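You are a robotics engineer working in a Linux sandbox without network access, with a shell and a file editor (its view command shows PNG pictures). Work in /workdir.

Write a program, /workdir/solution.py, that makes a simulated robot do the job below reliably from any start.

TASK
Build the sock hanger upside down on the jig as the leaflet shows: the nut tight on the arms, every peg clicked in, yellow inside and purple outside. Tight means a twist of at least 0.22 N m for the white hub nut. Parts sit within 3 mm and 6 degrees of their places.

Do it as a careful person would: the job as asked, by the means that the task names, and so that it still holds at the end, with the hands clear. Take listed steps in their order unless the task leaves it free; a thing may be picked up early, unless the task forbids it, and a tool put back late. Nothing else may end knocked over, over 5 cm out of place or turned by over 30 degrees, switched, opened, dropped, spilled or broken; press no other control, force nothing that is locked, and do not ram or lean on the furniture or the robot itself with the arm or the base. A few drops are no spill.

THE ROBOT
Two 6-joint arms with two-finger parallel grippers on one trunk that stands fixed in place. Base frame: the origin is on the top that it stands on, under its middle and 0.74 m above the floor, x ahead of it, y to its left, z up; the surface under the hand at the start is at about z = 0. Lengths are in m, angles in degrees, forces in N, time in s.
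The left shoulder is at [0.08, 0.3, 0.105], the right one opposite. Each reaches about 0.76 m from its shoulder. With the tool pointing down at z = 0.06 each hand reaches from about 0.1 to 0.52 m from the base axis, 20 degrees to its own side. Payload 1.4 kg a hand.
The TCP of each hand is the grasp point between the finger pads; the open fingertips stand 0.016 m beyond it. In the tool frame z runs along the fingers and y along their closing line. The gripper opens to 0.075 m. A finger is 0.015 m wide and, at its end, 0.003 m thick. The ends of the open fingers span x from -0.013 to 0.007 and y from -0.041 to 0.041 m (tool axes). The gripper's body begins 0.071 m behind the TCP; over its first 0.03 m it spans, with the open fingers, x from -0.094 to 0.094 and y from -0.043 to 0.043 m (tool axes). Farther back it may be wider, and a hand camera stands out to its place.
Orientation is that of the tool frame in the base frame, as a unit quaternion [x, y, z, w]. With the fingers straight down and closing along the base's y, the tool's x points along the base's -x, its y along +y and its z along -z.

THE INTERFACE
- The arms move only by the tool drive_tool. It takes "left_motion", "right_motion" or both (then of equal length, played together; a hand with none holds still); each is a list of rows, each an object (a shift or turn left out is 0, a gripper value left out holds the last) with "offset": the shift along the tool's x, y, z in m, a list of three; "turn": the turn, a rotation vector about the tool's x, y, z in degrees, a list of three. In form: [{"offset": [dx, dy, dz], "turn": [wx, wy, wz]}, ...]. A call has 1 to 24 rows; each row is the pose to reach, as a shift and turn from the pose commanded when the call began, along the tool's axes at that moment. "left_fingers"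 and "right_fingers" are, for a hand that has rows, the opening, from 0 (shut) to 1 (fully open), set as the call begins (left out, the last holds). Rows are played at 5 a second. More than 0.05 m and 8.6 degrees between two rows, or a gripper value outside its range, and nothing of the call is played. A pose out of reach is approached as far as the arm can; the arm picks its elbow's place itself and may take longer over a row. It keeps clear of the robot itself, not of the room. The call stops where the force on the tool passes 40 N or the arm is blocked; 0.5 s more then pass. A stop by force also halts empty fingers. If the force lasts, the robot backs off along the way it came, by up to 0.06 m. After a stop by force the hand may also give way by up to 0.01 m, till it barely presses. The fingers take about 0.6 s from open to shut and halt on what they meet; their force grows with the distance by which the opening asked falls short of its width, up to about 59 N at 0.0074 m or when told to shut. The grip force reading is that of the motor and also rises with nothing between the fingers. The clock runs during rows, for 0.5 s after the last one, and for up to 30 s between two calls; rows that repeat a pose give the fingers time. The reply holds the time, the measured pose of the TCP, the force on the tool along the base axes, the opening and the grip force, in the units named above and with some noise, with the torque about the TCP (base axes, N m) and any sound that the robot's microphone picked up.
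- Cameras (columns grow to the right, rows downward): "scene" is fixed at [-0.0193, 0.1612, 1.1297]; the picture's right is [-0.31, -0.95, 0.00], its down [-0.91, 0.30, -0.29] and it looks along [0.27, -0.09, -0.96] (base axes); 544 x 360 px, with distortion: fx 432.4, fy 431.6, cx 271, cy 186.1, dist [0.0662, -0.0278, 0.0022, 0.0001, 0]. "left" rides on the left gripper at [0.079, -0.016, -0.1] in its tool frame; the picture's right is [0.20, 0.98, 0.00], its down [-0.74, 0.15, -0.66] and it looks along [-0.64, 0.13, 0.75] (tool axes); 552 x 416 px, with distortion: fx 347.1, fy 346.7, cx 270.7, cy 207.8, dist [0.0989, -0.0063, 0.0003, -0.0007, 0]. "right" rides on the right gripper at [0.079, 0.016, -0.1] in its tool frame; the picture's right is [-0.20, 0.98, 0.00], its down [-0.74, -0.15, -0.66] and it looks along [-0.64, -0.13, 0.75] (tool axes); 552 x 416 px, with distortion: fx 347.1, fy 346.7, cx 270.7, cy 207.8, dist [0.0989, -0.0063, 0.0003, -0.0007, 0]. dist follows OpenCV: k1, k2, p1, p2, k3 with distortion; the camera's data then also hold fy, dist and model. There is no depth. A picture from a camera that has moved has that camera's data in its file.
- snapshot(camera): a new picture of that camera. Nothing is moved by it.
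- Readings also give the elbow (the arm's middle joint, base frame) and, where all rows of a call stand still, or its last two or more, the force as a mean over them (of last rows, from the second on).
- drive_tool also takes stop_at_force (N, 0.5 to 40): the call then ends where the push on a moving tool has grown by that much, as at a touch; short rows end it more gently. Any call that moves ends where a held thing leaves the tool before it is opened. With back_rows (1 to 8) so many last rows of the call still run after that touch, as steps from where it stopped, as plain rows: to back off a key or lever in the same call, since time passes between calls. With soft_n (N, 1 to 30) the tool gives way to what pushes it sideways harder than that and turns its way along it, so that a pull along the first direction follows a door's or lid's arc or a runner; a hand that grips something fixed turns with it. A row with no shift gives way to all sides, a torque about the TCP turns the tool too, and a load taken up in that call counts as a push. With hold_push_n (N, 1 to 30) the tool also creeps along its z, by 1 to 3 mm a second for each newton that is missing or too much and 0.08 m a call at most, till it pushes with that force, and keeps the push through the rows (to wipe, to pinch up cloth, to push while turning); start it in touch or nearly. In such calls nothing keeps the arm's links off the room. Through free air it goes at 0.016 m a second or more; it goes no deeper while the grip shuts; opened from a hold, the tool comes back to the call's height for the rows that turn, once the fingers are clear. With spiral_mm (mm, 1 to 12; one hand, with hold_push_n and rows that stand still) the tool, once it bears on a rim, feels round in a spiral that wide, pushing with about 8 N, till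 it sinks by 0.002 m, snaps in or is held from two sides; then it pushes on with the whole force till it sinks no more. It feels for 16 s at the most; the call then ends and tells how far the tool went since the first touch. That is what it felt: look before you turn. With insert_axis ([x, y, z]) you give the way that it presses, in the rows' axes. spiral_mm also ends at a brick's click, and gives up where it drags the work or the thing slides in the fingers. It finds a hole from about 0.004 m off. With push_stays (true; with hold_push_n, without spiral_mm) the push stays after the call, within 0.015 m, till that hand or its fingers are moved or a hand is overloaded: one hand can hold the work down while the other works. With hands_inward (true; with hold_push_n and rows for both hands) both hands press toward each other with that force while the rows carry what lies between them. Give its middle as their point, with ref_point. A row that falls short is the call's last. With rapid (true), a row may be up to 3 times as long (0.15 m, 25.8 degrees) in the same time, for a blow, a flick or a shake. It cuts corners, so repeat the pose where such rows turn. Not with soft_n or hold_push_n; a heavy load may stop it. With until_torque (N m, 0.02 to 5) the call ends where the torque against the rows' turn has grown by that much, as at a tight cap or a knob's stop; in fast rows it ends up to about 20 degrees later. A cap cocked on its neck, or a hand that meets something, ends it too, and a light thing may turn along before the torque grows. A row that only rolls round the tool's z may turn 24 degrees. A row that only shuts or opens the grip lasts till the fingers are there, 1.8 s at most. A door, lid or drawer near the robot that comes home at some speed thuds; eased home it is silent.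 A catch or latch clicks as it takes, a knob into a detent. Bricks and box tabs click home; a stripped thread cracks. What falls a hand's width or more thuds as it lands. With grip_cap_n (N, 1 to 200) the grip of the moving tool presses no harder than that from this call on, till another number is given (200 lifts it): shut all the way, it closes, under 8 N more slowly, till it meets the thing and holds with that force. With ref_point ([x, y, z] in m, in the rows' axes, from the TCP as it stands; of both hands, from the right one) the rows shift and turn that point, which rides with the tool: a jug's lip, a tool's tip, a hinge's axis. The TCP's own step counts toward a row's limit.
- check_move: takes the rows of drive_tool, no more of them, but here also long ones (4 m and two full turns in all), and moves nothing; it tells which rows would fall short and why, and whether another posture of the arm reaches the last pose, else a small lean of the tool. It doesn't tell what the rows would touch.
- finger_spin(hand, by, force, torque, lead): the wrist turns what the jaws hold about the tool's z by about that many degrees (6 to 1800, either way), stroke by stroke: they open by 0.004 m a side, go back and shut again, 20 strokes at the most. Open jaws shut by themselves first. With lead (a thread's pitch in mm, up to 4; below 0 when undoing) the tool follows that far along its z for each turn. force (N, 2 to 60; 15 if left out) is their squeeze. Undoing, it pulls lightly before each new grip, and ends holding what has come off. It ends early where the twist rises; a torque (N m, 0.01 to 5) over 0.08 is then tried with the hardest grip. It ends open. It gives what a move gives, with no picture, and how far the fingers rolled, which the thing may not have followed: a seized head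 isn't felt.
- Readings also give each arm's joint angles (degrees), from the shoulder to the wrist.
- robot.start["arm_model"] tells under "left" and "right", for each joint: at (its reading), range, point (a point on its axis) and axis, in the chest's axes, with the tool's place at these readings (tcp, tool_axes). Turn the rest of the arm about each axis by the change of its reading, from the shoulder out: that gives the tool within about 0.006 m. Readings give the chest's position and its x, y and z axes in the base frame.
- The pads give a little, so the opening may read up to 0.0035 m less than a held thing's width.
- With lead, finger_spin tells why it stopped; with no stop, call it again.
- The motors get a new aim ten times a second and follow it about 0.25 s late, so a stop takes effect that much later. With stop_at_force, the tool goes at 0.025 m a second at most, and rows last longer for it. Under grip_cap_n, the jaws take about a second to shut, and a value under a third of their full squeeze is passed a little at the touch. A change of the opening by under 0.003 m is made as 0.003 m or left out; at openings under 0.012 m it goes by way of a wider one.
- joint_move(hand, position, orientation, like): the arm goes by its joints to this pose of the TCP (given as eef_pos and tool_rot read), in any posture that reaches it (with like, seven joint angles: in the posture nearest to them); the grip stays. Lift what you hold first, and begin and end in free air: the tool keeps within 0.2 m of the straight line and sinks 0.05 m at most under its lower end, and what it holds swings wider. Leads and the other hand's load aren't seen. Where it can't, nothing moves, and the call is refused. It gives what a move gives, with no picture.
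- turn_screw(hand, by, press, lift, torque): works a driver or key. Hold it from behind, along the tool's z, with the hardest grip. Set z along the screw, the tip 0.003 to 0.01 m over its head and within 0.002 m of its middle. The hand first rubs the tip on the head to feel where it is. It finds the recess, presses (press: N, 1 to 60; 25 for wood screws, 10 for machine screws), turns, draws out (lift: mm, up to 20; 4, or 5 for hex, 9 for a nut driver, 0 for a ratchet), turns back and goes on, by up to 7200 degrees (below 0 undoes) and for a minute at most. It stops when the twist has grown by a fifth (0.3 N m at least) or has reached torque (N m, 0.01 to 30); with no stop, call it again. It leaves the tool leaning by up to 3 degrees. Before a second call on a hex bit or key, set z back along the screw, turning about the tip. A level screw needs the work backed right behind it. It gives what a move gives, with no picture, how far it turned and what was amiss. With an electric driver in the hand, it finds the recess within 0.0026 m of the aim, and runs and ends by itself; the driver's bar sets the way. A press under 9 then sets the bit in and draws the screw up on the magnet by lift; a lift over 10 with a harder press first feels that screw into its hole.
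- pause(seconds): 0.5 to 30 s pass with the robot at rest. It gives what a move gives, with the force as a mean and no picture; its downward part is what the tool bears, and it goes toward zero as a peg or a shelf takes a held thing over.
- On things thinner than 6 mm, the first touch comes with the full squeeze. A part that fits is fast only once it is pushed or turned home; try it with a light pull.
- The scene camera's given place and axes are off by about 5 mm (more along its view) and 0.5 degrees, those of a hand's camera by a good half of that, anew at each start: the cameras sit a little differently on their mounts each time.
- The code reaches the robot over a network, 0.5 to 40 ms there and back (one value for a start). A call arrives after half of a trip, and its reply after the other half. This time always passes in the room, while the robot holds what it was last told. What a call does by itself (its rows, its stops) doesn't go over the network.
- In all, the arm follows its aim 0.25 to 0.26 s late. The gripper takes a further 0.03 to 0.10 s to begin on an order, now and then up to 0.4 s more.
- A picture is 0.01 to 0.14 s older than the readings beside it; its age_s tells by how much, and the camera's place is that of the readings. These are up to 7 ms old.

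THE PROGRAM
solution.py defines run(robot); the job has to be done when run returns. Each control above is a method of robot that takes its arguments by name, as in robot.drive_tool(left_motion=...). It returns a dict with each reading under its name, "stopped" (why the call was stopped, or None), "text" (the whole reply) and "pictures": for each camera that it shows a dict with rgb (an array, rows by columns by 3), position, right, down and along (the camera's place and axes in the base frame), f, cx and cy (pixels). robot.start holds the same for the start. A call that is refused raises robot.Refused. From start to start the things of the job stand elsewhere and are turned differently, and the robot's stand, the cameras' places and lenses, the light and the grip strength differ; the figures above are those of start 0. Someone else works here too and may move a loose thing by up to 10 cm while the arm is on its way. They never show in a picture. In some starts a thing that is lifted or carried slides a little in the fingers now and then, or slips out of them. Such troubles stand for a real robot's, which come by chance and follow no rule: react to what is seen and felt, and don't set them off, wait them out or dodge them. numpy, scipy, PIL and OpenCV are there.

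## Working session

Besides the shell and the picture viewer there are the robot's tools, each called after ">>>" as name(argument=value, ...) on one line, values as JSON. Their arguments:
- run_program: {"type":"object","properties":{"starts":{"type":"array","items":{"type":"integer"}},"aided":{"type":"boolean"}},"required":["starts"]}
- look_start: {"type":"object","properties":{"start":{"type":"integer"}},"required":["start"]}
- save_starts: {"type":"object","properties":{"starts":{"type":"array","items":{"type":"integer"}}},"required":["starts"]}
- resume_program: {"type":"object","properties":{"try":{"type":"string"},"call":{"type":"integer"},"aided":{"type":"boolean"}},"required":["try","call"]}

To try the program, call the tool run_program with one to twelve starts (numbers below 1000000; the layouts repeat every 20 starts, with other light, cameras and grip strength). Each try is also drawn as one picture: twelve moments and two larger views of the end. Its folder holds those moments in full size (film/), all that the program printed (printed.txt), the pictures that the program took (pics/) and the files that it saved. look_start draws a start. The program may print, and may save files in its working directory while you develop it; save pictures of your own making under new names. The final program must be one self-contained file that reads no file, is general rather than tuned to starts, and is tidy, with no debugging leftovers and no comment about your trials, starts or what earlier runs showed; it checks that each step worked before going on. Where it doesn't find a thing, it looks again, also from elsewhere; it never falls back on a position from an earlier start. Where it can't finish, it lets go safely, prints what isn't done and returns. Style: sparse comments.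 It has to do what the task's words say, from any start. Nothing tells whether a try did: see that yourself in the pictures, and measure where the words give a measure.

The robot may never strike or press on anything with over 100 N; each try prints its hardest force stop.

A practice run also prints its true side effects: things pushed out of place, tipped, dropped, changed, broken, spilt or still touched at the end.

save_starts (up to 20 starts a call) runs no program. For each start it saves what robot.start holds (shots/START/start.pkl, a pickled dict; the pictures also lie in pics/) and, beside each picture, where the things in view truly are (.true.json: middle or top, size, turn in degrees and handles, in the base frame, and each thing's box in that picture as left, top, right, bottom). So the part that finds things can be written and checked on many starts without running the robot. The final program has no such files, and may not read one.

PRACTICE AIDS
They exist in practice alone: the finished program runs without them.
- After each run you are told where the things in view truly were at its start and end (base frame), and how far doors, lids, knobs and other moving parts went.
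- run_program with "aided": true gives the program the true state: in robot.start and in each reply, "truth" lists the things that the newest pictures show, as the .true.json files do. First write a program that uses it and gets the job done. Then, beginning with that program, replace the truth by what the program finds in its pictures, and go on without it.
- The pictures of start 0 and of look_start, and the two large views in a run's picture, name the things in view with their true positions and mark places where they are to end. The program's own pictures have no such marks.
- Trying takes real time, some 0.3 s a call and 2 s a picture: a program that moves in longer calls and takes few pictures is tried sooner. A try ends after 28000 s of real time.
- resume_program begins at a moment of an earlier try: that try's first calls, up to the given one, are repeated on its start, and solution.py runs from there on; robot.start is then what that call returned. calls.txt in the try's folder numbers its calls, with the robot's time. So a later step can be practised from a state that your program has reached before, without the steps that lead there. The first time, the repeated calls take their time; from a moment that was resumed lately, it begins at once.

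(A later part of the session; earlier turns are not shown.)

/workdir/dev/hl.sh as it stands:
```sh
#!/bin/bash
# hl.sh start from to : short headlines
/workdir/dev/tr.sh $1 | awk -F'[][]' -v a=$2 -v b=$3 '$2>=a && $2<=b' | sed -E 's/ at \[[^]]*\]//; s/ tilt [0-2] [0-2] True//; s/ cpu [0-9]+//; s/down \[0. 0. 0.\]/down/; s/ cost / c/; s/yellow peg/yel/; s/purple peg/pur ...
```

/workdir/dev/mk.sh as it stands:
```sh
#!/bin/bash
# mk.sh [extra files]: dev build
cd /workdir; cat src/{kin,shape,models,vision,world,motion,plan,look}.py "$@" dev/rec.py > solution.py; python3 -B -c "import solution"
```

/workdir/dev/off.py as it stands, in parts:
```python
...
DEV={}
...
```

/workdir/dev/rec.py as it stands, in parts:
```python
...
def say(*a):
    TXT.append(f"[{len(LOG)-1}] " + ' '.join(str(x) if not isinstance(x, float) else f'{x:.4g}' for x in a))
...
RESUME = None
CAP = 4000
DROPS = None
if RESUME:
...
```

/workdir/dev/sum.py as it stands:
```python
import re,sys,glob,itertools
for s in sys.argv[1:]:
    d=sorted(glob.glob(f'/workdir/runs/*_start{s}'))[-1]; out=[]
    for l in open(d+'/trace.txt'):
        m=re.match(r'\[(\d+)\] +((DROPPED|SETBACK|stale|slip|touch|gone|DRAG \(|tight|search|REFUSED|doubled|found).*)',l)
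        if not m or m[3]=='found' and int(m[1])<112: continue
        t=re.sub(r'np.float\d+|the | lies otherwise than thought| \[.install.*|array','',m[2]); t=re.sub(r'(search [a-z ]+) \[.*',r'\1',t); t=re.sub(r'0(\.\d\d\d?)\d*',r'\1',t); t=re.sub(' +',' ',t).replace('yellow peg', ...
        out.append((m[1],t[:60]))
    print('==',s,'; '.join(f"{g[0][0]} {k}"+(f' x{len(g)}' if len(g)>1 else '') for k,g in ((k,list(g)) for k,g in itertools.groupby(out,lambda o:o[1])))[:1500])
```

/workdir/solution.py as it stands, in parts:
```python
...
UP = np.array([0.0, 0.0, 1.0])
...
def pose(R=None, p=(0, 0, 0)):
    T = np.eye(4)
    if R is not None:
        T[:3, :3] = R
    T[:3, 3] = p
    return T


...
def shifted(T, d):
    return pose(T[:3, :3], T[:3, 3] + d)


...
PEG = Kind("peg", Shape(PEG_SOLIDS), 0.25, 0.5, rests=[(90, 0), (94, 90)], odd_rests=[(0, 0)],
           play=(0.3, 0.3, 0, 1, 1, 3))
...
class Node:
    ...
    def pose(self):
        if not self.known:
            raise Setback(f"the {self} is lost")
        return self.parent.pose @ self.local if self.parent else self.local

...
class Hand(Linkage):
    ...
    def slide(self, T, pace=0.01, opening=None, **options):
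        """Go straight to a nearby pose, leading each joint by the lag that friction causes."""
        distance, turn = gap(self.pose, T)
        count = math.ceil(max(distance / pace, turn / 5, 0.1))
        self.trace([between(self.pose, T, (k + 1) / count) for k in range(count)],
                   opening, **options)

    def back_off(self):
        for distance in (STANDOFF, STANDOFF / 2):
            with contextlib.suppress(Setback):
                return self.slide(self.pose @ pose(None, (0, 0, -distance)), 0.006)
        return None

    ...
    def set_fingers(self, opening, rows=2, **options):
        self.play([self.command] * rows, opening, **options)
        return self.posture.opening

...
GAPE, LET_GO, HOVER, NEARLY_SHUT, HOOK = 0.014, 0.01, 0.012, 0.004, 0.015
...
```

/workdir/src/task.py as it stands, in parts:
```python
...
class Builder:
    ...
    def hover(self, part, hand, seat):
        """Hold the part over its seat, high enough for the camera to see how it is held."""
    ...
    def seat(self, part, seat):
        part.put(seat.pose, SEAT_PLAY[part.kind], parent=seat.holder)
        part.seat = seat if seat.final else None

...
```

View /workdir/v/a.png

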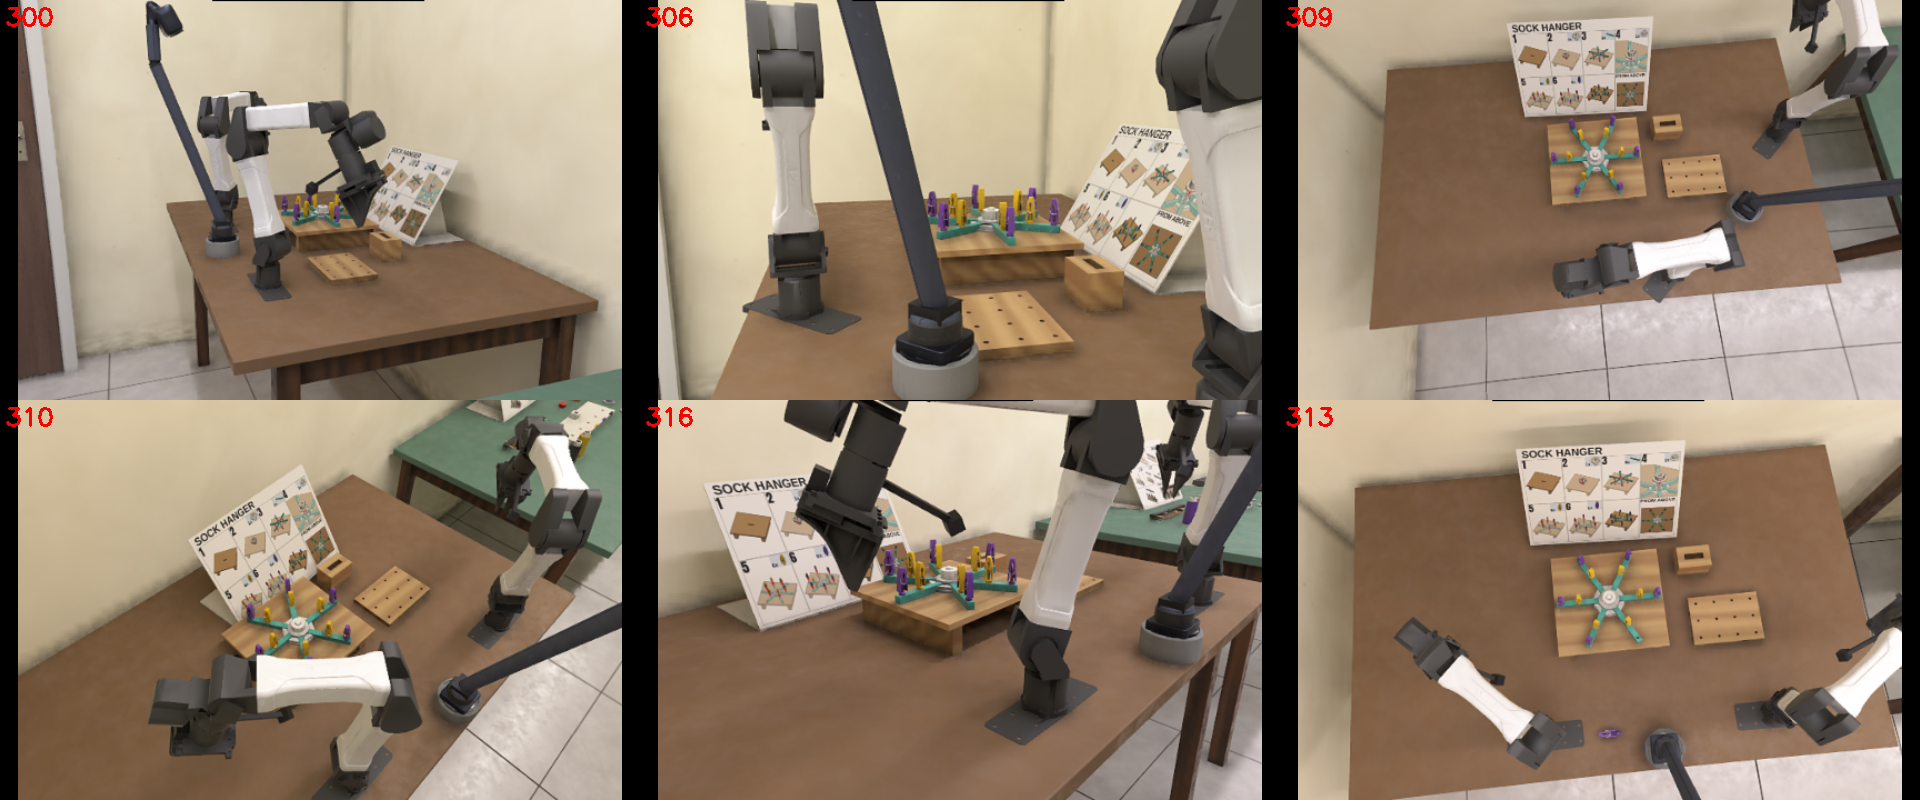

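```bash
cd /workdir; cat /tmp/m1a.txt; pkill -f m1.py; cat > dev/x_fake.py <<'E'


_set_down = Builder.set_down
def _fake(self, part, hand, seat):
    if part.kind is PEG and seat.final:
        DEV['pegs'] = DEV.get('pegs', 0) + 1
        if DEV['pegs'] == 11:
            self.hover(part, hand, seat)
            hand.slide(shifted(hand.pose, 0.03 * seat.holder.pose[:3, 0] + 0.005 * UP))
            hand.load = part.held_in = None
            hand.set_fingers(hand.posture.opening + LET_GO); hand.back_off()
            self.seat(part, seat); say('DROPPED unnoticed', seat.pose[:3, 3])
            return
    return _set_down(self, part, hand, seat)
Builder.set_down = _fake
E
dev/mk.sh src/task.py dev/x_fake.py; sed -i 's/^DROPS = None/DROPS = dict(hub=.15, arm=.1, nut=.25, peg=.1)/; s/^CAP = 4000/CAP = 4600/; s/DEV.setdefault(.drops., 0) < 4/DEV.setdefault("drops", 0) < 2/' solution.py; grep -n '^DROPS\|^CAP' solution.py
```

```text
2938:CAP = 4600
2939:DROPS = dict(hub=.15, arm=.1, nut=.25, peg=.1)
```

>>> run_program(starts=[413,400,404,407,412,418], aided=true)

```text
start 413: the program ran to its end; ended at 4003 s after 2612 calls; force stops 3, the hardest at 40 N; side effects: none; picture: runs/057_start413/film.png
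truly, at the start (base frame, m): hanger hub middle [0.454, -0.235, 0.029], turned -27.0 degrees; hanger arm middle [0.202, 0.29, 0.008], turned -133.0 degrees; hanger arm middle [0.288, 0.421, 0.008], turned -85.0 degrees; hanger arm middle [0.348, 0.449, 0.008], turned -86.0 degrees; hanger arm middle [0.43, 0.293, 0.008], turned 8.0 degrees; hanger arm middle [0.476, 0.516, 0.008], turned 101.0 degrees; hanger arm middle [0.556, 0.384, 0.008], turned 60.0 degrees; white hub nut middle [0.679, -0.189, 0.011], turned 166.0 degrees; yellow hanger peg middle [0.277, -0.14, 0.037], turned -90.0 degrees; yellow hanger peg middle [0.325, -0.19, 0.037], turned -90.0 degrees; yellow hanger peg middle [0.277, -0.24, 0.037], turned -90.0 degrees; yellow hanger peg middle [0.325, -0.29, 0.037], turned -90.0 degrees; yellow hanger peg middle [0.373, -0.19, 0.037], turned -90.0 degrees; yellow hanger peg middle [0.373, -0.24, 0.037], turned -90.0 degrees; purple hanger peg middle [0.277, -0.19, 0.037], turned -90.0 degrees; purple hanger peg middle [0.277, -0.29, 0.037], turned -90.0 degrees
truly, at the end (base frame, m): hanger hub middle [0.389, 0.081, 0.073], turned 69.0 degrees; hanger arm middle [0.413, 0.154, 0.087], turned 72.0 degrees; hanger arm middle [0.358, 0.01, 0.089], turned -113.0 degrees; hanger arm middle [0.312, 0.07, 0.083], turned -173.0 degrees; hanger arm middle [0.339, 0.14, 0.083], turned 130.0 degrees; hanger arm middle [0.464, 0.096, 0.093], turned 13.0 degrees; hanger arm middle [0.435, 0.021, 0.094], turned -53.0 degrees; white hub nut middle [0.386, 0.082, 0.107], turned 177.0 degrees; yellow hanger peg middle [0.412, 0.158, 0.116], turned -109.0 degrees; yellow hanger peg middle [0.465, 0.098, 0.122], turned 12.0 degrees; yellow hanger peg middle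 [0.355, 0.008, 0.118], turned -112.0 degrees; yellow hanger peg middle [0.435, 0.02, 0.123], turned -53.0 degrees; yellow hanger peg middle [0.306, 0.071, 0.112], turned -172.0 degrees; yellow hanger peg middle [0.335, 0.143, 0.111], turned -49.0 degrees; purple hanger peg middle [0.203, -0.176, 0.006], turned 90.0 degrees; purple hanger peg middle [0.337, -0.035, 0.118], turned -113.0 degrees
Stopped: the purple peg does not go in.
Not done: 1 x purple peg not mounted, 6 x arm out of line, 1 x purple peg twisted.
cpu 294

start 400: the program ran to its end; ended at 2787 s after 1625 calls; force stops 0; side effects: none; picture: runs/057_start400/film.png
truly, at the start (base frame, m): hanger hub middle [0.376, -0.387, 0.029], turned 163.0 degrees; hanger arm middle [0.1, 0.109, 0.008], turned 26.0 degrees; hanger arm middle [0.329, 0.235, 0.008], turned 178.0 degrees; hanger arm middle [0.3, 0.304, 0.008], turned -22.0 degrees; hanger arm middle [0.316, 0.483, 0.008], turned 88.0 degrees; hanger arm middle [0.494, 0.342, 0.008], turned -86.0 degrees; hanger arm middle [0.172, 0.302, 0.008], turned 54.0 degrees; white hub nut middle [0.504, 0.048, 0.011], turned 153.0 degrees; yellow hanger peg middle [0.227, -0.19, 0.037], turned -90.0 degrees; yellow hanger peg middle [0.275, -0.24, 0.037], turned -90.0 degrees; yellow hanger peg middle [0.227, -0.29, 0.037], turned -90.0 degrees; yellow hanger peg middle [0.275, -0.34, 0.037], turned -90.0 degrees; yellow hanger peg middle [0.323, -0.24, 0.037], turned -90.0 degrees; yellow hanger peg middle [0.323, -0.29, 0.037], turned -90.0 degrees; purple hanger peg middle [0.227, -0.24, 0.037], turned -90.0 degrees; purple hanger peg middle [0.227, -0.34, 0.037], turned -90.0 degrees
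truly, at the end (base frame, m): hanger hub middle [0.34, 0.05, 0.062], turned -90.0 degrees; hanger arm middle [0.339, 0.127, 0.078], turned 91.0 degrees; hanger arm middle [0.273, 0.089, 0.078], turned 150.0 degrees; hanger arm middle [0.34, -0.026, 0.078], turned -89.0 degrees; hanger arm middle [0.407, 0.012, 0.078], turned -29.0 degrees; hanger arm middle [0.273, 0.012, 0.078], turned -150.0 degrees; hanger arm middle [0.407, 0.089, 0.078], turned 31.0 degrees; white hub nut middle [0.34, 0.05, 0.096], turned 122.0 degrees; yellow hanger peg middle [0.339, 0.13, 0.106], turned -89.0 degrees; yellow hanger peg middle [0.27, 0.01, 0.106], turned -150.0 degrees; yellow hanger peg middle [0.271, 0.091, 0.106], turned -30.0 degrees; yellow hanger peg middle [0.409, 0.01, 0.106], turned -29.0 degrees; yellow hanger peg middle [0.41, 0.091, 0.106], turned -149.0 degrees; yellow hanger peg middle [0.34, -0.029, 0.106], turned -89.0 degrees; purple hanger peg middle [0.449, 0.114, 0.106], turned 31.0 degrees; purple hanger peg middle [0.231, 0.114, 0.106], turned -31.0 degrees
The sock hanger is built, true to 1.5 mm.
cpu 375

start 404: the program ran to its end; ended at 2040 s after 1257 calls; force stops 1, the hardest at 40 N; side effects: none; picture: runs/057_start404/film.png
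truly, at the start (base frame, m): hanger hub middle [0.434, -0.271, 0.041], turned -78.0 degrees; hanger arm middle [0.282, 0.274, 0.008], turned 119.0 degrees; hanger arm middle [0.25, 0.372, 0.008], turned -9.0 degrees; hanger arm middle [0.124, 0.215, 0.008], turned 90.0 degrees; hanger arm middle [0.506, 0.335, 0.008], turned -169.0 degrees; hanger arm middle [0.44, 0.242, 0.008], turned 1.0 degrees; hanger arm middle [0.381, 0.455, 0.008], turned 10.0 degrees; white hub nut middle [0.65, -0.242, 0.011], turned -3.0 degrees; yellow hanger peg middle [0.277, -0.19, 0.037], turned -90.0 degrees; yellow hanger peg middle [0.325, -0.24, 0.037], turned -90.0 degrees; yellow hanger peg middle [0.277, -0.29, 0.037], turned -90.0 degrees; yellow hanger peg middle [0.325, -0.34, 0.037], turned -90.0 degrees; yellow hanger peg middle [0.373, -0.24, 0.037], turned -90.0 degrees; yellow hanger peg middle [0.373, -0.29, 0.037], turned -90.0 degrees; purple hanger peg middle [0.277, -0.24, 0.037], turned -90.0 degrees; purple hanger peg middle [0.277, -0.34, 0.037], turned -90.0 degrees
truly, at the end (base frame, m): hanger hub middle [0.453, -0.125, 0.06], turned 55.0 degrees; hanger arm middle [0.409, -0.188, 0.074], turned -125.0 degrees; hanger arm middle [0.377, -0.122, 0.076], turned 178.0 degrees; hanger arm middle [0.529, -0.135, 0.076], turned -8.0 degrees; hanger arm middle [0.487, -0.193, 0.073], turned -62.0 degrees; hanger arm middle [0.421, -0.055, 0.079], turned 114.0 degrees; hanger arm middle [0.495, -0.062, 0.079], turned 57.0 degrees; white hub nut middle [0.453, -0.126, 0.095], turned 158.0 degrees; yellow hanger peg middle [0.373, -0.125, 0.108], turned -169.0 degrees; yellow hanger peg middle [0.533, -0.137, 0.105], turned -8.0 degrees; yellow hanger peg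 middle [0.407, -0.192, 0.103], turned 54.0 degrees; yellow hanger peg middle [0.497, -0.06, 0.108], turned 57.0 degrees; yellow hanger peg middle [0.341, 0.05, 0.076], turned 89.0 degrees; purple hanger peg middle [0.277, -0.24, 0.037], turned -90.0 degrees; purple hanger peg middle [0.277, -0.34, 0.037], turned -90.0 degrees; purple hanger peg middle [0.325, -0.19, 0.037], turned -88.0 degrees
Stopped: the purple peg does not go in.
Not done: 6 x purple peg not mounted, 4 x arm out of line, 1 x yellow peg twisted.
cpu 186

start 407: the program ran to its end; ended at 3324 s after 2174 calls; force stops 0; side effects: none; picture: runs/057_start407/film.png
truly, at the start (base frame, m): hanger hub middle [0.524, -0.078, 0.041], turned -130.0 degrees; hanger arm middle [0.191, 0.523, 0.008], turned 95.0 degrees; hanger arm middle [0.319, 0.293, 0.008], turned 23.0 degrees; hanger arm middle [0.242, 0.44, 0.008], turned -75.0 degrees; hanger arm middle [0.389, 0.437, 0.008], turned -82.0 degrees; hanger arm middle [0.482, 0.346, 0.008], turned 0.0 degrees; white hub nut middle [0.528, -0.29, 0.011], turned -3.0 degrees; yellow hanger peg middle [0.227, -0.14, 0.037], turned -90.0 degrees; yellow hanger peg middle [0.275, -0.19, 0.037], turned -90.0 degrees; yellow hanger peg middle [0.227, -0.24, 0.037], turned -90.0 degrees; yellow hanger peg middle [0.275, -0.29, 0.037], turned -90.0 degrees; yellow hanger peg middle [0.323, -0.19, 0.037], turned -90.0 degrees; yellow hanger peg middle [0.323, -0.24, 0.037], turned -90.0 degrees; purple hanger peg middle [0.227, -0.19, 0.037], turned -90.0 degrees; purple hanger peg middle [0.227, -0.29, 0.037], turned -90.0 degrees; purple hanger peg middle [0.275, -0.14, 0.037], turned -90.0 degrees
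truly, at the end (base frame, m): hanger hub middle [0.34, 0.099, 0.062], turned 90.0 degrees; hanger arm middle [0.342, 0.023, 0.078], turned -89.0 degrees; hanger arm middle [0.406, 0.139, 0.078], turned 32.0 degrees; hanger arm middle [0.273, 0.136, 0.078], turned 153.0 degrees; hanger arm middle [0.341, 0.176, 0.078], turned 89.0 degrees; hanger arm middle [0.275, 0.061, 0.078], turned -149.0 degrees; hanger arm middle [0.407, 0.062, 0.078], turned -29.0 degrees; white hub nut middle [0.34, 0.099, 0.096], turned 52.0 degrees; yellow hanger peg middle [0.341, 0.179, 0.106], turned -91.0 degrees; yellow hanger peg middle [0.41, 0.061, 0.106], turned -28.0 degrees; yellow hanger peg middle [0.27, 0.137, 0.106], turned -27.0 degrees; yellow hanger peg middle [0.204, 0.389, 0.006], turned 0.0 degrees; yellow hanger peg middle [0.272, 0.059, 0.106], turned -148.0 degrees; yellow hanger peg middle [0.342, 0.019, 0.106], turned -88.0 degrees; purple hanger peg middle [0.227, -0.19, 0.037], turned -90.0 degrees; purple hanger peg middle [0.227, -0.29, 0.037], turned -90.0 degrees
Stopped: the yellow peg does not stay as it is put.
Not done: 1 x yellow peg not mounted, 6 x purple peg not mounted, 3 x arm out of line.
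cpu 455

start 412: the program ran to its end; ended at 2627 s after 1631 calls; force stops 0; side effects: none; picture: runs/057_start412/film.png
truly, at the start (base frame, m): hanger hub middle [0.163, 0.217, 0.041], turned -79.0 degrees; hanger arm middle [0.182, 0.289, 0.008], turned 113.0 degrees; hanger arm middle [0.578, 0.472, 0.008], turned -79.0 degrees; hanger arm middle [0.448, 0.496, 0.008], turned -80.0 degrees; hanger arm middle [0.087, 0.494, 0.008], turned -30.0 degrees; hanger arm middle [0.51, 0.521, 0.008], turned -95.0 degrees; white hub nut middle [0.515, -0.148, 0.011], turned 139.0 degrees; yellow hanger peg middle [0.277, 0.01, 0.037], turned -90.0 degrees; yellow hanger peg middle [0.325, -0.04, 0.037], turned -90.0 degrees; yellow hanger peg middle [0.277, -0.09, 0.037], turned -90.0 degrees; yellow hanger peg middle [0.325, -0.14, 0.037], turned -90.0 degrees; yellow hanger peg middle [0.373, -0.04, 0.037], turned -90.0 degrees; yellow hanger peg middle [0.373, -0.09, 0.037], turned -90.0 degrees; purple hanger peg middle [0.277, -0.04, 0.037], turned -90.0 degrees; purple hanger peg middle [0.277, -0.14, 0.037], turned -90.0 degrees; purple hanger peg middle [0.325, 0.01, 0.037], turned -90.0 degrees
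truly, at the end (base frame, m): hanger hub middle [0.39, 0.251, 0.062], turned 90.0 degrees; hanger arm middle [0.389, 0.328, 0.078], turned 90.0 degrees; hanger arm middle [0.323, 0.212, 0.078], turned -150.0 degrees; hanger arm middle [0.456, 0.213, 0.078], turned -30.0 degrees; hanger arm middle [0.457, 0.288, 0.078], turned 29.0 degrees; hanger arm middle [0.39, 0.174, 0.078], turned -91.0 degrees; hanger arm middle [0.323, 0.289, 0.078], turned 150.0 degrees; white hub nut middle [0.39, 0.251, 0.096], turned 110.0 degrees; yellow hanger peg middle [0.389, 0.331, 0.106], turned -90.0 degrees; yellow hanger peg middle [0.321, 0.21, 0.106], turned -150.0 degrees; yellow hanger peg middle [0.321, 0.291, 0.106], turned -30.0 degrees; yellow hanger peg middle [0.459, 0.29, 0.106], turned 29.0 degrees; yellow hanger peg middle [0.389, 0.171, 0.106], turned -90.0 degrees; yellow hanger peg middle [0.459, 0.211, 0.106], turned -30.0 degrees; purple hanger peg middle [0.281, 0.314, 0.107], turned -32.0 degrees; purple hanger peg middle [0.499, 0.188, 0.106], turned -30.0 degrees
The sock hanger is built, true to 1.8 mm.
cpu 327

start 418: the program ran to its end; ended at 2457 s after 1580 calls; force stops 1, the hardest at 40 N; side effects: none; picture: runs/057_start418/film.png
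truly, at the start (base frame, m): hanger hub middle [0.611, -0.382, 0.041], turned 123.0 degrees; hanger arm middle [0.18, 0.364, 0.008], turned 84.0 degrees; hanger arm middle [0.147, 0.043, 0.008], turned -158.0 degrees; hanger arm middle [0.342, 0.369, 0.008], turned -36.0 degrees; hanger arm middle [0.168, 0.164, 0.008], turned -112.0 degrees; hanger arm middle [0.431, 0.205, 0.008], turned 28.0 degrees; hanger arm middle [0.452, 0.405, 0.008], turned 107.0 degrees; yellow hanger peg middle [0.227, -0.24, 0.037], turned -90.0 degrees; yellow hanger peg middle [0.275, -0.29, 0.037], turned -90.0 degrees; yellow hanger peg middle [0.227, -0.34, 0.037], turned -90.0 degrees; yellow hanger peg middle [0.275, -0.39, 0.037], turned -90.0 degrees; yellow hanger peg middle [0.323, -0.29, 0.037], turned -90.0 degrees; yellow hanger peg middle [0.323, -0.34, 0.037], turned -90.0 degrees; purple hanger peg middle [0.227, -0.29, 0.037], turned -90.0 degrees; purple hanger peg middle [0.275, -0.24, 0.037], turned -90.0 degrees; purple hanger peg middle [0.275, -0.34, 0.037], turned -90.0 degrees
truly, at the end (base frame, m): hanger hub middle [0.34, 0.0, 0.062], turned 89.0 degrees; hanger arm middle [0.407, 0.038, 0.078], turned 30.0 degrees; hanger arm middle [0.406, -0.039, 0.078], turned -30.0 degrees; hanger arm middle [0.34, -0.076, 0.078], turned -90.0 degrees; hanger arm middle [0.274, -0.037, 0.078], turned -150.0 degrees; hanger arm middle [0.273, 0.039, 0.078], turned 149.0 degrees; hanger arm middle [0.341, 0.077, 0.078], turned 90.0 degrees; white hub nut middle [0.34, 0.0, 0.096], turned 97.0 degrees; yellow hanger peg middle [0.271, -0.039, 0.107], turned -150.0 degrees; yellow hanger peg middle [0.34, -0.08, 0.106], turned -89.0 degrees; yellow hanger peg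 middle [0.271, 0.041, 0.106], turned -30.0 degrees; yellow hanger peg middle [0.409, 0.039, 0.106], turned 31.0 degrees; yellow hanger peg middle [0.409, -0.04, 0.106], turned -29.0 degrees; yellow hanger peg middle [0.341, 0.08, 0.106], turned 90.0 degrees; purple hanger peg middle [0.449, -0.063, 0.106], turned 150.0 degrees; purple hanger peg middle [0.341, 0.126, 0.106], turned 89.0 degrees
The sock hanger is built, true to 1.4 mm.
cpu 183
```

```bash
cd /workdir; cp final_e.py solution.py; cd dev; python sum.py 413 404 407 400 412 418
```

```text
== 413 163 DROPPED 19 24 [.430, .011, .227] 0; 163 ! arm slipped out; 163 search arm; 167 found arm [.41 .02 .08]; 196 found arm [.04 .48 .01]; 227 search arm; 231 found arm [.43 .38 .01]; 276 DROPPED 10 17 [.414, .279, .102] 0; 276 ! arm slipped out; 276 search arm; 280 found arm [.41 .28 .01]; 614 tight .014; 970 DROPPED unnoticed [.28 .16 .09]; 1047 search pur x2; 1053 found pur [0.2 0.2 .01]; 1068 slip .320 .615 ((.008), 4.223071921625135); 2333 search pur; 2339 found pur [.48 .09 .08]; 2342 ! pur NR x2; 2345 DRAG (([.09, .02, 0. ]), 0.0, (2.2806094013368075)); 2354 search pur x3; 2365 found pur [0.5 .09 .08]; 2422 ! pur does not go in x7
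== 404 259 slip .643 .828 ((.001), 3.3130378212808385); 314 DROPPED 3 15 [.457, .238, .114] 0; 314 ! arm slipped out; 314 search arm x2; 321 found arm [.46 .23 .01]; 324 ! arm NR; 407 DRAG (([-.05, .09, 0. ]), 0.0, (-9.83075726267986)); 416 found arm [.41 .31 .01]; 420 stale arm x2; 451 found arm [.56 .44 .01]; 522 slip .391 .722 ((.000), 6.7470499481150314); 522 stale nut has slid in fingers; 688 tight .014; 877 DROPPED 4 18 [.378, -.200, .187] 0; 877 ! yel slipped out; 877 search yel; 881 found yel [ .44 -.25 .01]; 943 touch .004; 945 stale yel has slid in fingers x2; 984 ! yel does not go in; 987 gone pur .127; 993 found pur [ .44 -.22 .01]; 1022 ! yel does not go in; 1028 DROPPED unnoticed [.32 .09 .09]; 1048 ! something is in hand's way; 1059 ! pur does not go in x5; 1196 gone pur .226; 1216 ! pur does not go in x3
== 407 110 search hub; 114 found hub [ .52 -.08 .04]; 118 stale hub x2; 130 search hub x2; 137 found hub [ .52 -.08 .04]; 153 stale hub x3; 193 search hub x3; 202 found hub [ .52 -.08 .04]; 239 stale hub; 669 tight .014; 685 DROPPED 15 17 [.347, -.007, .155] .010; 685 ! DROP; 686 DROPPED 12 21 [.311, -.223, .150] 0; 686 ! yel slipped out; 686 search yel; 690 found yel [ .38 -.23 .01]; 1065 ! yel does not stay as it is put x4; 1740 slip .550 .642 ((.005), 2.674637880704533); 1802 ! yel does not stay as it is put; 1974 slip .500 .654 ((.005), 2.5078690769706307); 1984 ! yel does not stay as it is put x2
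== 400 114 gone pur .151; 114 found pur [ 0.3 -.33 .02]; 120 stale hub; 358 search nut x2; 365 found nut [.51 .05 .01]; 383 DROPPED 3 17 [.513, .013, .128] 0; 383 ! nut slipped out; 383 search nut; 390 found nut [.51 .02 .01]; 411 stale nut has slid in fingers; 567 tight .015; 632 touch .001; 1002 DROPPED unnoticed [.23 .11 .09]; 1110 search pur; 1113 found pur [.21 .05 .01]; 1116 ! pur NR x5; 1131 DRAG (([-.01, .01, 0. ]), 2.6999999999960327, (6.72863099965; 1152 found pur [0.2 .06 .01]; 1152 DRAG (([-.03, .01, 0. ]), 1.2074182697257333e-06, (-1.480909; 1179 found pur [.18 .06 .01]
== 412 76 doubled arm; 211 search arm x2; 218 found arm [.09 .49 .01]; 347 slip .674 .870 ((.003), 1.3146785064630977); 350 slip .378 .798 ((.003), 12.649705232167795); 350 stale arm has slid in fingers; 457 ! nut slipped out; 457 search nut x3; 469 found nut [ .23 -.02 .01]; 659 tight .014; 972 DROPPED unnoticed [.28 .18 .09]; 1045 search pur x12; 1082 ! pur was not found []; 1082 search pur x6; 1101 found pur [.25 .19 .01]; 1104 ! pur NR; 1104 DRAG (([-0. , -0.2, 0. ]), 2.091309789151873e-06, (.384)); 1117 found pur [.24 0. .01]; 1117 DRAG (([-.19, -.05, 0. ]), 1.7075472925031877e-06, (.288)); 1131 search pur x3; 1144 found pur [ 0.2 -.01 .01]
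== 418 110 search hub; 113 found hub [ .61 -.39 .04]; 255 DROPPED 23 24 [.359, .130, .115] 0; 255 ! arm slipped out; 255 search arm; 259 found arm [.32 .18 .01]; 396 stale arm; 396 search arm; 399 found arm [.44 .21 .01]; 702 tight .014; 1079 DROPPED 2 19 [.265, -.221, .124] 0; 1079 ! pur slipped out; 1079 search pur; 1083 found pur [ .24 -.17 .01]
```

```bash
cd /workdir/dev; cat tr.sh; ./hl.sh 404 877 1030; echo; awk -F'[][]' '$2>=932 && $2<=962' ../runs/057_start404/trace.txt | cut -c1-200
```

```text
#!/bin/bash
# tr.sh start [from to] : trace; without range only the headlines
d=$(ls -d /workdir/runs/*_start$1 | tail -1)
if [ -z "$2" ]; then grep -vE '^\[[0-9]+\]   ' $d/trace.txt | grep -vE '^ |^Trace|^$' | cut -c1-200
else awk -F'[][]' -v a=$2 -v b=$3 '$2>=a && $2<=b' $d/trace.txt | cut -c1-${W:-210}; fi | sed -E 's/np.float(64|32)//g; s/([0-9]\.[0-9]{4})[0-9]+/\1/g; s/ +/ /g'
[877] DROPPED 4 18 [0.3782, -0.2004, 0.1876] 0
[877] SETBACK the yel slipped out ['install', '_fake', 'set_down', 'hover', 'travel', 'play']
[877] search yel [ 0.39 -0.2 0.03]
[881] PICK yel [ 0.44 -0.25 0.01] right c13.96 w 0.0118 lean 3 0 to [ 0.02 -0.12 0.01] tilt 92 94 False
[894] gripped yel 0.011 0.0118 ((0.0003), 0.2285)
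[897] PUT yel [ 0.44 -0.25 0.02] right c11.81 w 0.011 lean 2 0 to [0.02 0.12 0.01] tilt 92 94 False
[908] PICK yel [0.04 0.12 0.01] left c8.248 w 0.0118 lean 27 66 to [0.32 0.09 0.08] tilt 93 0 True
[925] gripped yel 0.0112 0.0118 ((0.0003), 0.2104)
[928] PUT yel [0.04 0.12 0.02] left c6.078 w 0.011 lean 27 66 to [0.32 0.09 0.08] tilt 93 0 True
[937] down [ 1.41 -0.64 7.23]
[943] relax 2.618
[943] click 19.5 0
[943] touch 0.0049
[945] stale the yel has slid in the fingers
[945] PUT yel [0.3 0.09 0.12] left c5.42 w 0.011 lean 63 63 to [0.32 0.09 0.09]
[948] stale the yel has slid in the fingers
[948] PUT yel [0.32 0.08 0.11] left c7.834 w 0.011 lean 59 60 to [ 0.28 -0.19 0.02] tilt 2 0 False
[958] down [ 1.78 -2.42 2.48]
[961] PICK yel [ 0.27 -0.19 0.04] left c1.644 w 0.0118 lean 21 20 to [0.32 0.09 0.09]
[971] gripped yel 0.0112 0.0118 ((0.0006), 0.0943)
[974] PUT yel [ 0.28 -0.19 0.06] left c0.8186 w 0.0112 lean 20 20 to [0.32 0.09 0.09]
[983] down [-2.77 1.84 -3.19]
[984] SETBACK the yel does not go in ['install', '_fake', 'set_down']
[984] PUT yel [0.32 0.09 0.13] left c3.037 w 0.011 lean 18 20 to [ 0.27 -0.19 0.02] tilt 2 0 False
[987] gone pur 0.1277
[993] down [-0.9 0.97 0.73]
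[996] PICK yel [ 0.27 -0.19 0.04] right c3.505 w 0.0155 lean 20 20 to [0.32 0.09 0.09]
[1009] gripped yel 0.0151 0.0155 ((0.0006), 0.1544)
[1012] PUT yel [ 0.28 -0.19 0.06] right c3.023 w 0.0151 lean 20 20 to [0.32 0.09 0.09]
[1021] down [-1.09 -3.22 -5.24]
[1022] SETBACK the yel does not go in ['install', '_fake', 'set_down']
[1022] PUT yel [0.32 0.09 0.13] right c5.02 w 0.0151 lean 19 20 to [0.32 0.09 0.09]
[1028] DROPPED unnoticed [0.32 0.09 0.09]
[1028] PICK pur [ 0.37 -0.34 0.04] right c2.705 w 0.0155 lean 30 31 to [ 0.5 -0.01 0.08]

[932]    l 1574 tcp [306.33  94.9  130.29] lag [ 1.05 -0.94  1.91] F [-0.6, -0.4, -0.2] M [-0.01, -0.01, -0.04] w 0.011 60.1  {'stops so far': '1, the hardest at 40 N'}
[933]   look arm 68 s54 r4 x12|arm 36 s34 r3 x4|arm 74 s40 r3 x1|arm 51 s40 r3 x3|arm 92 s63 r13 x1|blo 85 s30 r4 x2|nut 23 s85 r3 x1|yel 55 s90 r4 x22|yel* 57 s64 r5 x1|yel 48 s35 r3 x1|lea 24 s37 r1
[934]    l 1577 tcp [306.84  93.77 130.49] lag [-0.08  0.24  0.45] F [-1.7, 0.7, -0.5] M [0.0, 0.0, -0.02] w 0.011 60  {'stops so far': '1, the hardest at 40 N'} settle [-0.07  0.13  0.43]
[935]    l 1579 tcp [308.26  93.16 124.32] lag [-1.89  0.49 -8.95] F [-3.9, 0.7, 2.4] M [0.12, 0.1, 0.04] w 0.011 60.6  {'stops so far': '1, the hardest at 40 N'}
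[936]    l 1581 tcp [307.38  92.92 123.4 ] lag [ -3.41   3.03 -12.15] F [-1.8, 1.0, 1.5] M [0.05, 0.02, -0.04] w 0.011 59.7  {'stops so far': '1, the hardest at 40 N'}
[937]   look arm 42 s55 r4 x14|arm 58 s30 r3 x45|arm 50 s47 r5 x8|arm 56 s33 r5 x20|arm 88 s68 r15 x14|nut 20 s83 r3 x1|yel 62 s88 r4 x20|yel* 51 s60 r5 x1|yel 57 s83 r3 x1|yel 59 s87 r4 x3|yel 39 s29
[937] down [0. 0. 0.] [ 1.41 -0.64  7.23]
[938]    l 1582 tcp [306.35  92.18 121.31] lag [-16.6   17.26 -48.54] F [-3.2, 1.2, 8.1] M [0.07, 0.07, 0.04] w 0.011 60.3  {'stops so far': '1, the hardest at 40 N'}
[939]    l 1584 tcp [303.63  91.17 115.63] lag [-30.49  34.96 -72.49] F [0.4, 0.7, 11.8] M [0.01, -0.05, -0.04] w 0.011 59.9  {'stops so far': '1, the hardest at 40 N'}
[940]    l 1585 tcp [301.05  89.93 112.99] lag [-46.51  55.57 -96.2 ] F [-1.1, 0.0, 15.0] M [0.02, -0.15, -0.08] w 0.011 60.2  {'stops so far': '1, the hardest at 40 N'}
[941]    l 1586 tcp [298.93  90.13 109.37] lag [ -64.86   76.43 -114.97] F [0.3, -1.4, 16.7] M [-0.08, -0.17, -0.03] w 0.011 60 left hand out of reach, approached as far as the arm can {'left hand out
[943] relax 2.618
[943] click 19.5 0
[943] touch 0.004984
[944]    l 1589 tcp [307.11  91.4  125.56] lag [-1.05 -2.2   6.3 ] F [1.5, -0.6, -1.8] M [-0.04, -0.11, 0.01] w 0.011 60.3  {'stops so far': '1, the hardest at 40 N'}
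[945]    l 1590 tcp [308.18  91.89 132.53] lag [-0.95 -0.56  7.19] F [2.5, -1.6, -2.8] M [-0.11, -0.1, 0.0] w 0.011 59.4  {'stops so far': '1, the hardest at 40 N'}
[945] stale the yellow peg has slid in the fingers
[945] PUT  yellow peg [0.3  0.09 0.12] left cost 5.42 w 0.011 at [-15.87  -2.17  30.92] lean 63 63 to [0.32 0.09 0.09] tilt 1 0 True cpu 159
[946]    l 1591 tcp [314.28  91.16 123.88] lag [12.57 -4.88 14.62] F [-10.2, 4.7, 3.6] M [0.18, 0.3, 0.03] w 0.011 60.2  {'stops so far': '1, the hardest at 40 N'}
[948]   look arm 80 s72 r6 x36|arm 46 s27 r5 x4|arm 81 s51 r7 x12|arm 47 s36 r4 x17|arm 88 s65 r15 x54|blo 67 s30 r5 x2|hub 18 s26 r5 x3|nut 18 s63 r5 x2|yel 65 s90 r6 x37|yel* 55 s57 r17 x28|yel 57 s
[948] stale the yellow peg has slid in the fingers
[948] PUT  yellow peg [0.32 0.08 0.11] left cost 7.834 w 0.011 at [ 6.58 -0.06 32.72] lean 59 60 to [ 0.28 -0.19  0.02] tilt 2 0 False cpu 159
[949]    l 1596 tcp [ 270.25 -175.74   69.46] lag [-1.29 -3.18  1.27] F [-0.4, 1.6, 0.4] M [0.04, 0.0, 0.02] w 0.011 59.5  {'stops so far': '1, the hardest at 40 N'}
[951]   look blo 73 s70 r6 x3|yel* 49 s62 r5 x4|pur 52 s36 r4 x11|pur 23 s91 r4 x1|pur 76 s92 r5 x41|pur 60 s61 r5 x21|pur 49 s93 r4 x12|tra 96 s77 r6 x3 +3pegs
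[952]    l 1598 tcp [ 267.07 -179.41   63.57] lag [-1.62  0.14 -2.48] F [0.2, 0.0, 0.9] M [0.01, 0.01, -0.01] w 0.011 59.8  {'stops so far': '1, the hardest at 40 N'}
[953]   look blo 65 s54 r5 x1|yel* 49 s62 r5 x4|pur 46 s93 r4 x14|tra 93 s78 r6 x1 +4pegs
[954]    l 1601 tcp [ 266.79 -178.79   61.09] lag [ 0.47 -0.48  1.36] F [0.2, -1.7, -0.3] M [0.01, -0.01, 0.01] w 0.011 60.2  {'stops so far': '1, the hardest at 40 N'} settle [ 0.4  -0.52  1.34]
[955]    l 1604 tcp [ 267.5  -179.44   63.36] lag [-0.7  -0.06 -0.92] F [0.0, -0.5, -0.4] M [0.0, 0.0, -0.01] w 0.011 60.2  {'stops so far': '1, the hardest at 40 N'} settle [-0.3   0.13 -0.94]
[956]    l 1606 tcp [ 268.4  -182.22   56.92] lag [ -2.39   2.76 -10.63] F [0.9, -0.6, 2.2] M [0.07, 0.01, -0.03] w 0.011 60.2  {'stops so far': '1, the hardest at 40 N'}
[957]    l 1608 tcp [ 268.78 -181.39   51.48] lag [-4.82  5.7  -9.45] F [0.8, -4.4, 0.0] M [0.06, -0.05, 0.03] w 0.011 60.1  {'stops so far': '1, the hardest at 40 N'}
[958]   look blo 62 s56 r5 x1|yel* 41 s54 r5 x3|pur 42 s93 r4 x10|tra 92 s84 r6 x2|blo 62 s56 r5 x1 +4pegs
[958] down [0. 0. 0.] [ 1.78 -2.42  2.48]
[959]    l 1609 tcp [ 266.26 -176.91   44.81] lag [-1.42  2.2  -2.35] F [0.83, -1.63, -0.42] M [-0.03, -0.03, -0.01] w 0.0211 0.1  {'stops so far': '1, the hardest at 40 N'}
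[960]    l 1611 tcp [ 253.75 -155.08   58.02] lag [-1.75  1.61  1.04] F [0.8, -1.2, 0.2] M [0.03, 0.02, -0.05] w 0.0211 0  {'stops so far': '1, the hardest at 40 N'}
[961]   look blo 77 s91 r5 x3|yel 46 s88 r6 x2|pur 58 s51 r3 x1|pur 53 s92 r3 x5|tra 93 s81 r5 x0 +3pegs
[961] PICK yellow peg [ 0.27 -0.19  0.04] left cost 1.644 w 0.0118 at [ 0.  0. 36.] lean 21 20 to [0.32 0.09 0.09] tilt 1 0 True cpu 160
[962]    l 1612 tcp [ 253.38 -154.62   58.89] lag [-1.75  1.21 -0.06] F [0.89, -1.88, -0.61] M [-0.04, -0.02, -0.02] w 0.0259 0.1  {'stops so far': '1, the hardest at 40 N'}
```

```bash
cd /workdir/dev; ./hl.sh 407 686 860 | head -40; echo; ./hl.sh 413 1047 1300 | head -60
```

```text
[686] DROPPED 12 21 [0.3115, -0.223, 0.1509] 0
[686] SETBACK the yel slipped out ['install', '_fake', 'set_down', 'hover', 'travel', 'play']
[686] search yel [ 0.29 -0.23 0.03]
[690] PICK yel [ 0.32 -0.24 0.04] right c1.927 w 0.0155 lean 20 21 to [0.34 0.02 0.08]
[700] gripped yel 0.0149 0.0155 ((0.0014), 0.1932)
[703] PUT yel [ 0.32 -0.24 0.06] right c1.428 w 0.0149 lean 20 21 to [0.34 0.02 0.08]
[712] down [-0.05 -0.01 7.27]
[717] click 19.5 1
[720] PICK yel [ 0.27 -0.19 0.04] right c2.123 w 0.0155 lean 20 21 to [0.41 0.06 0.08]
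[730] gripped yel 0.0149 0.0155 ((0.0005), 0.1889)
[733] PUT yel [ 0.27 -0.19 0.06] right c1.618 w 0.0149 lean 19 21 to [0.41 0.06 0.08]
[742] down [-0.36 -0.16 7.64]
[747] click 19.5 1
[750] PICK yel [ 0.23 -0.14 0.04] left c2.043 w 0.0155 lean 20 21 to [0.34 0.18 0.09]
[764] gripped yel 0.0149 0.0155 ((0.0003), 0.1678)
[767] PUT yel [ 0.23 -0.14 0.06] left c0.9293 w 0.0149 lean 20 20 to [0.34 0.18 0.09]
[776] down [-0.53 -0.33 6.75]
[782] click 24 1
[785] PICK yel [ 0.32 -0.19 0.04] right c2.077 w 0.0118 lean 20 20 to [0.27 0.06 0.09]
[796] gripped yel 0.0111 0.0118 ((0.0007), 0.2497)
[799] PUT yel [ 0.32 -0.19 0.06] right c1.07 w 0.0111 lean 20 20 to [0.27 0.06 0.08]
[808] down [-0.16 -0.13 6.9 ]
[814] click 24 1
[817] PICK yel [ 0.23 -0.24 0.04] left c2.604 w 0.0118 lean 30 30 to [0.27 0.14 0.08]
[830] gripped yel 0.0111 0.0118 ((0.0008), 0.2598)
[833] PUT yel [ 0.23 -0.24 0.06] left c1.405 w 0.0111 lean 30 30 to [0.27 0.14 0.08]
[843] down [ 2.19 -1.55 9.37]
[851] down [-0.07 -0.15 5.48]
[855] click 15 1
[858] PICK yel [ 0.38 -0.23 0.01] right c14.6 w 0.0155 lean 15 16 to [0.1 0.09 0.01] tilt 91 90 False

[1047] covers pur [(0.1316), (0.0), (0.0)]
[1047] search pur [0.28 0.16 0.08]
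[1050] search pur [0.23 0.15 0.01]
[1053] PICK pur [0.2 0.2 0.01] left c14.13 w 0.0155 lean 39 53 to [ 0.28 -0.14 0.02] tilt 91 0 False
[1066] gripped pur 0.0144 0.0155 ((0.0004), 0.0787)
[1068] changed False
[1068] slip 0.3201 0.6158 ((0.0081), 4.2230)
[1068] PUT pur [0.2 0.21 0.02] left c7.333 w 0.0144 lean 39 50 to [ 0.28 -0.14 0.02] tilt 88 0 False
[1079] down [-0.15 -0.14 0.73]
[1082] PICK pur [ 0.28 -0.14 0.04] left c1.911 w 0.0155 lean 10 9 to [0.28 0.16 0.09]
[1092] gripped pur 0.0152 0.0155 ((0.0004), 0.1224)
[1095] PUT pur [ 0.28 -0.14 0.06] left c1.282 w 0.0148 lean 11 9 to [0.28 0.16 0.09]
[1098] changed True
[1104] down [0.01 0.07 6.27]
[1109] click 19.5 1
[1112] MARK
[1119] swung -0.1819 -1.299
[1122] swung -1.239 -1.252
[1125] swung 0.6619 -1.183
[1128] swung -1.833 -1.305
[1131] swung 0.188 -1.336
[1134] swung -0.6184 -1.347
[1134] strays [-0.43 -1.95 1.09 -3.29 0.46 -1.1 -3.39 -4.91 -1.88 -6.25 -2.51 -4.06]
[1157] swung 2.723 -0.6564
[1180] swung -1.065 -0.9527
[1204] swung 1.79 -0.1865
[1226] swung 1.612 0.0671
[1248] swung -1.213 0.2092
[1272] swung 1.221 0.2448
[1295] swung -1.71 0.2796
```

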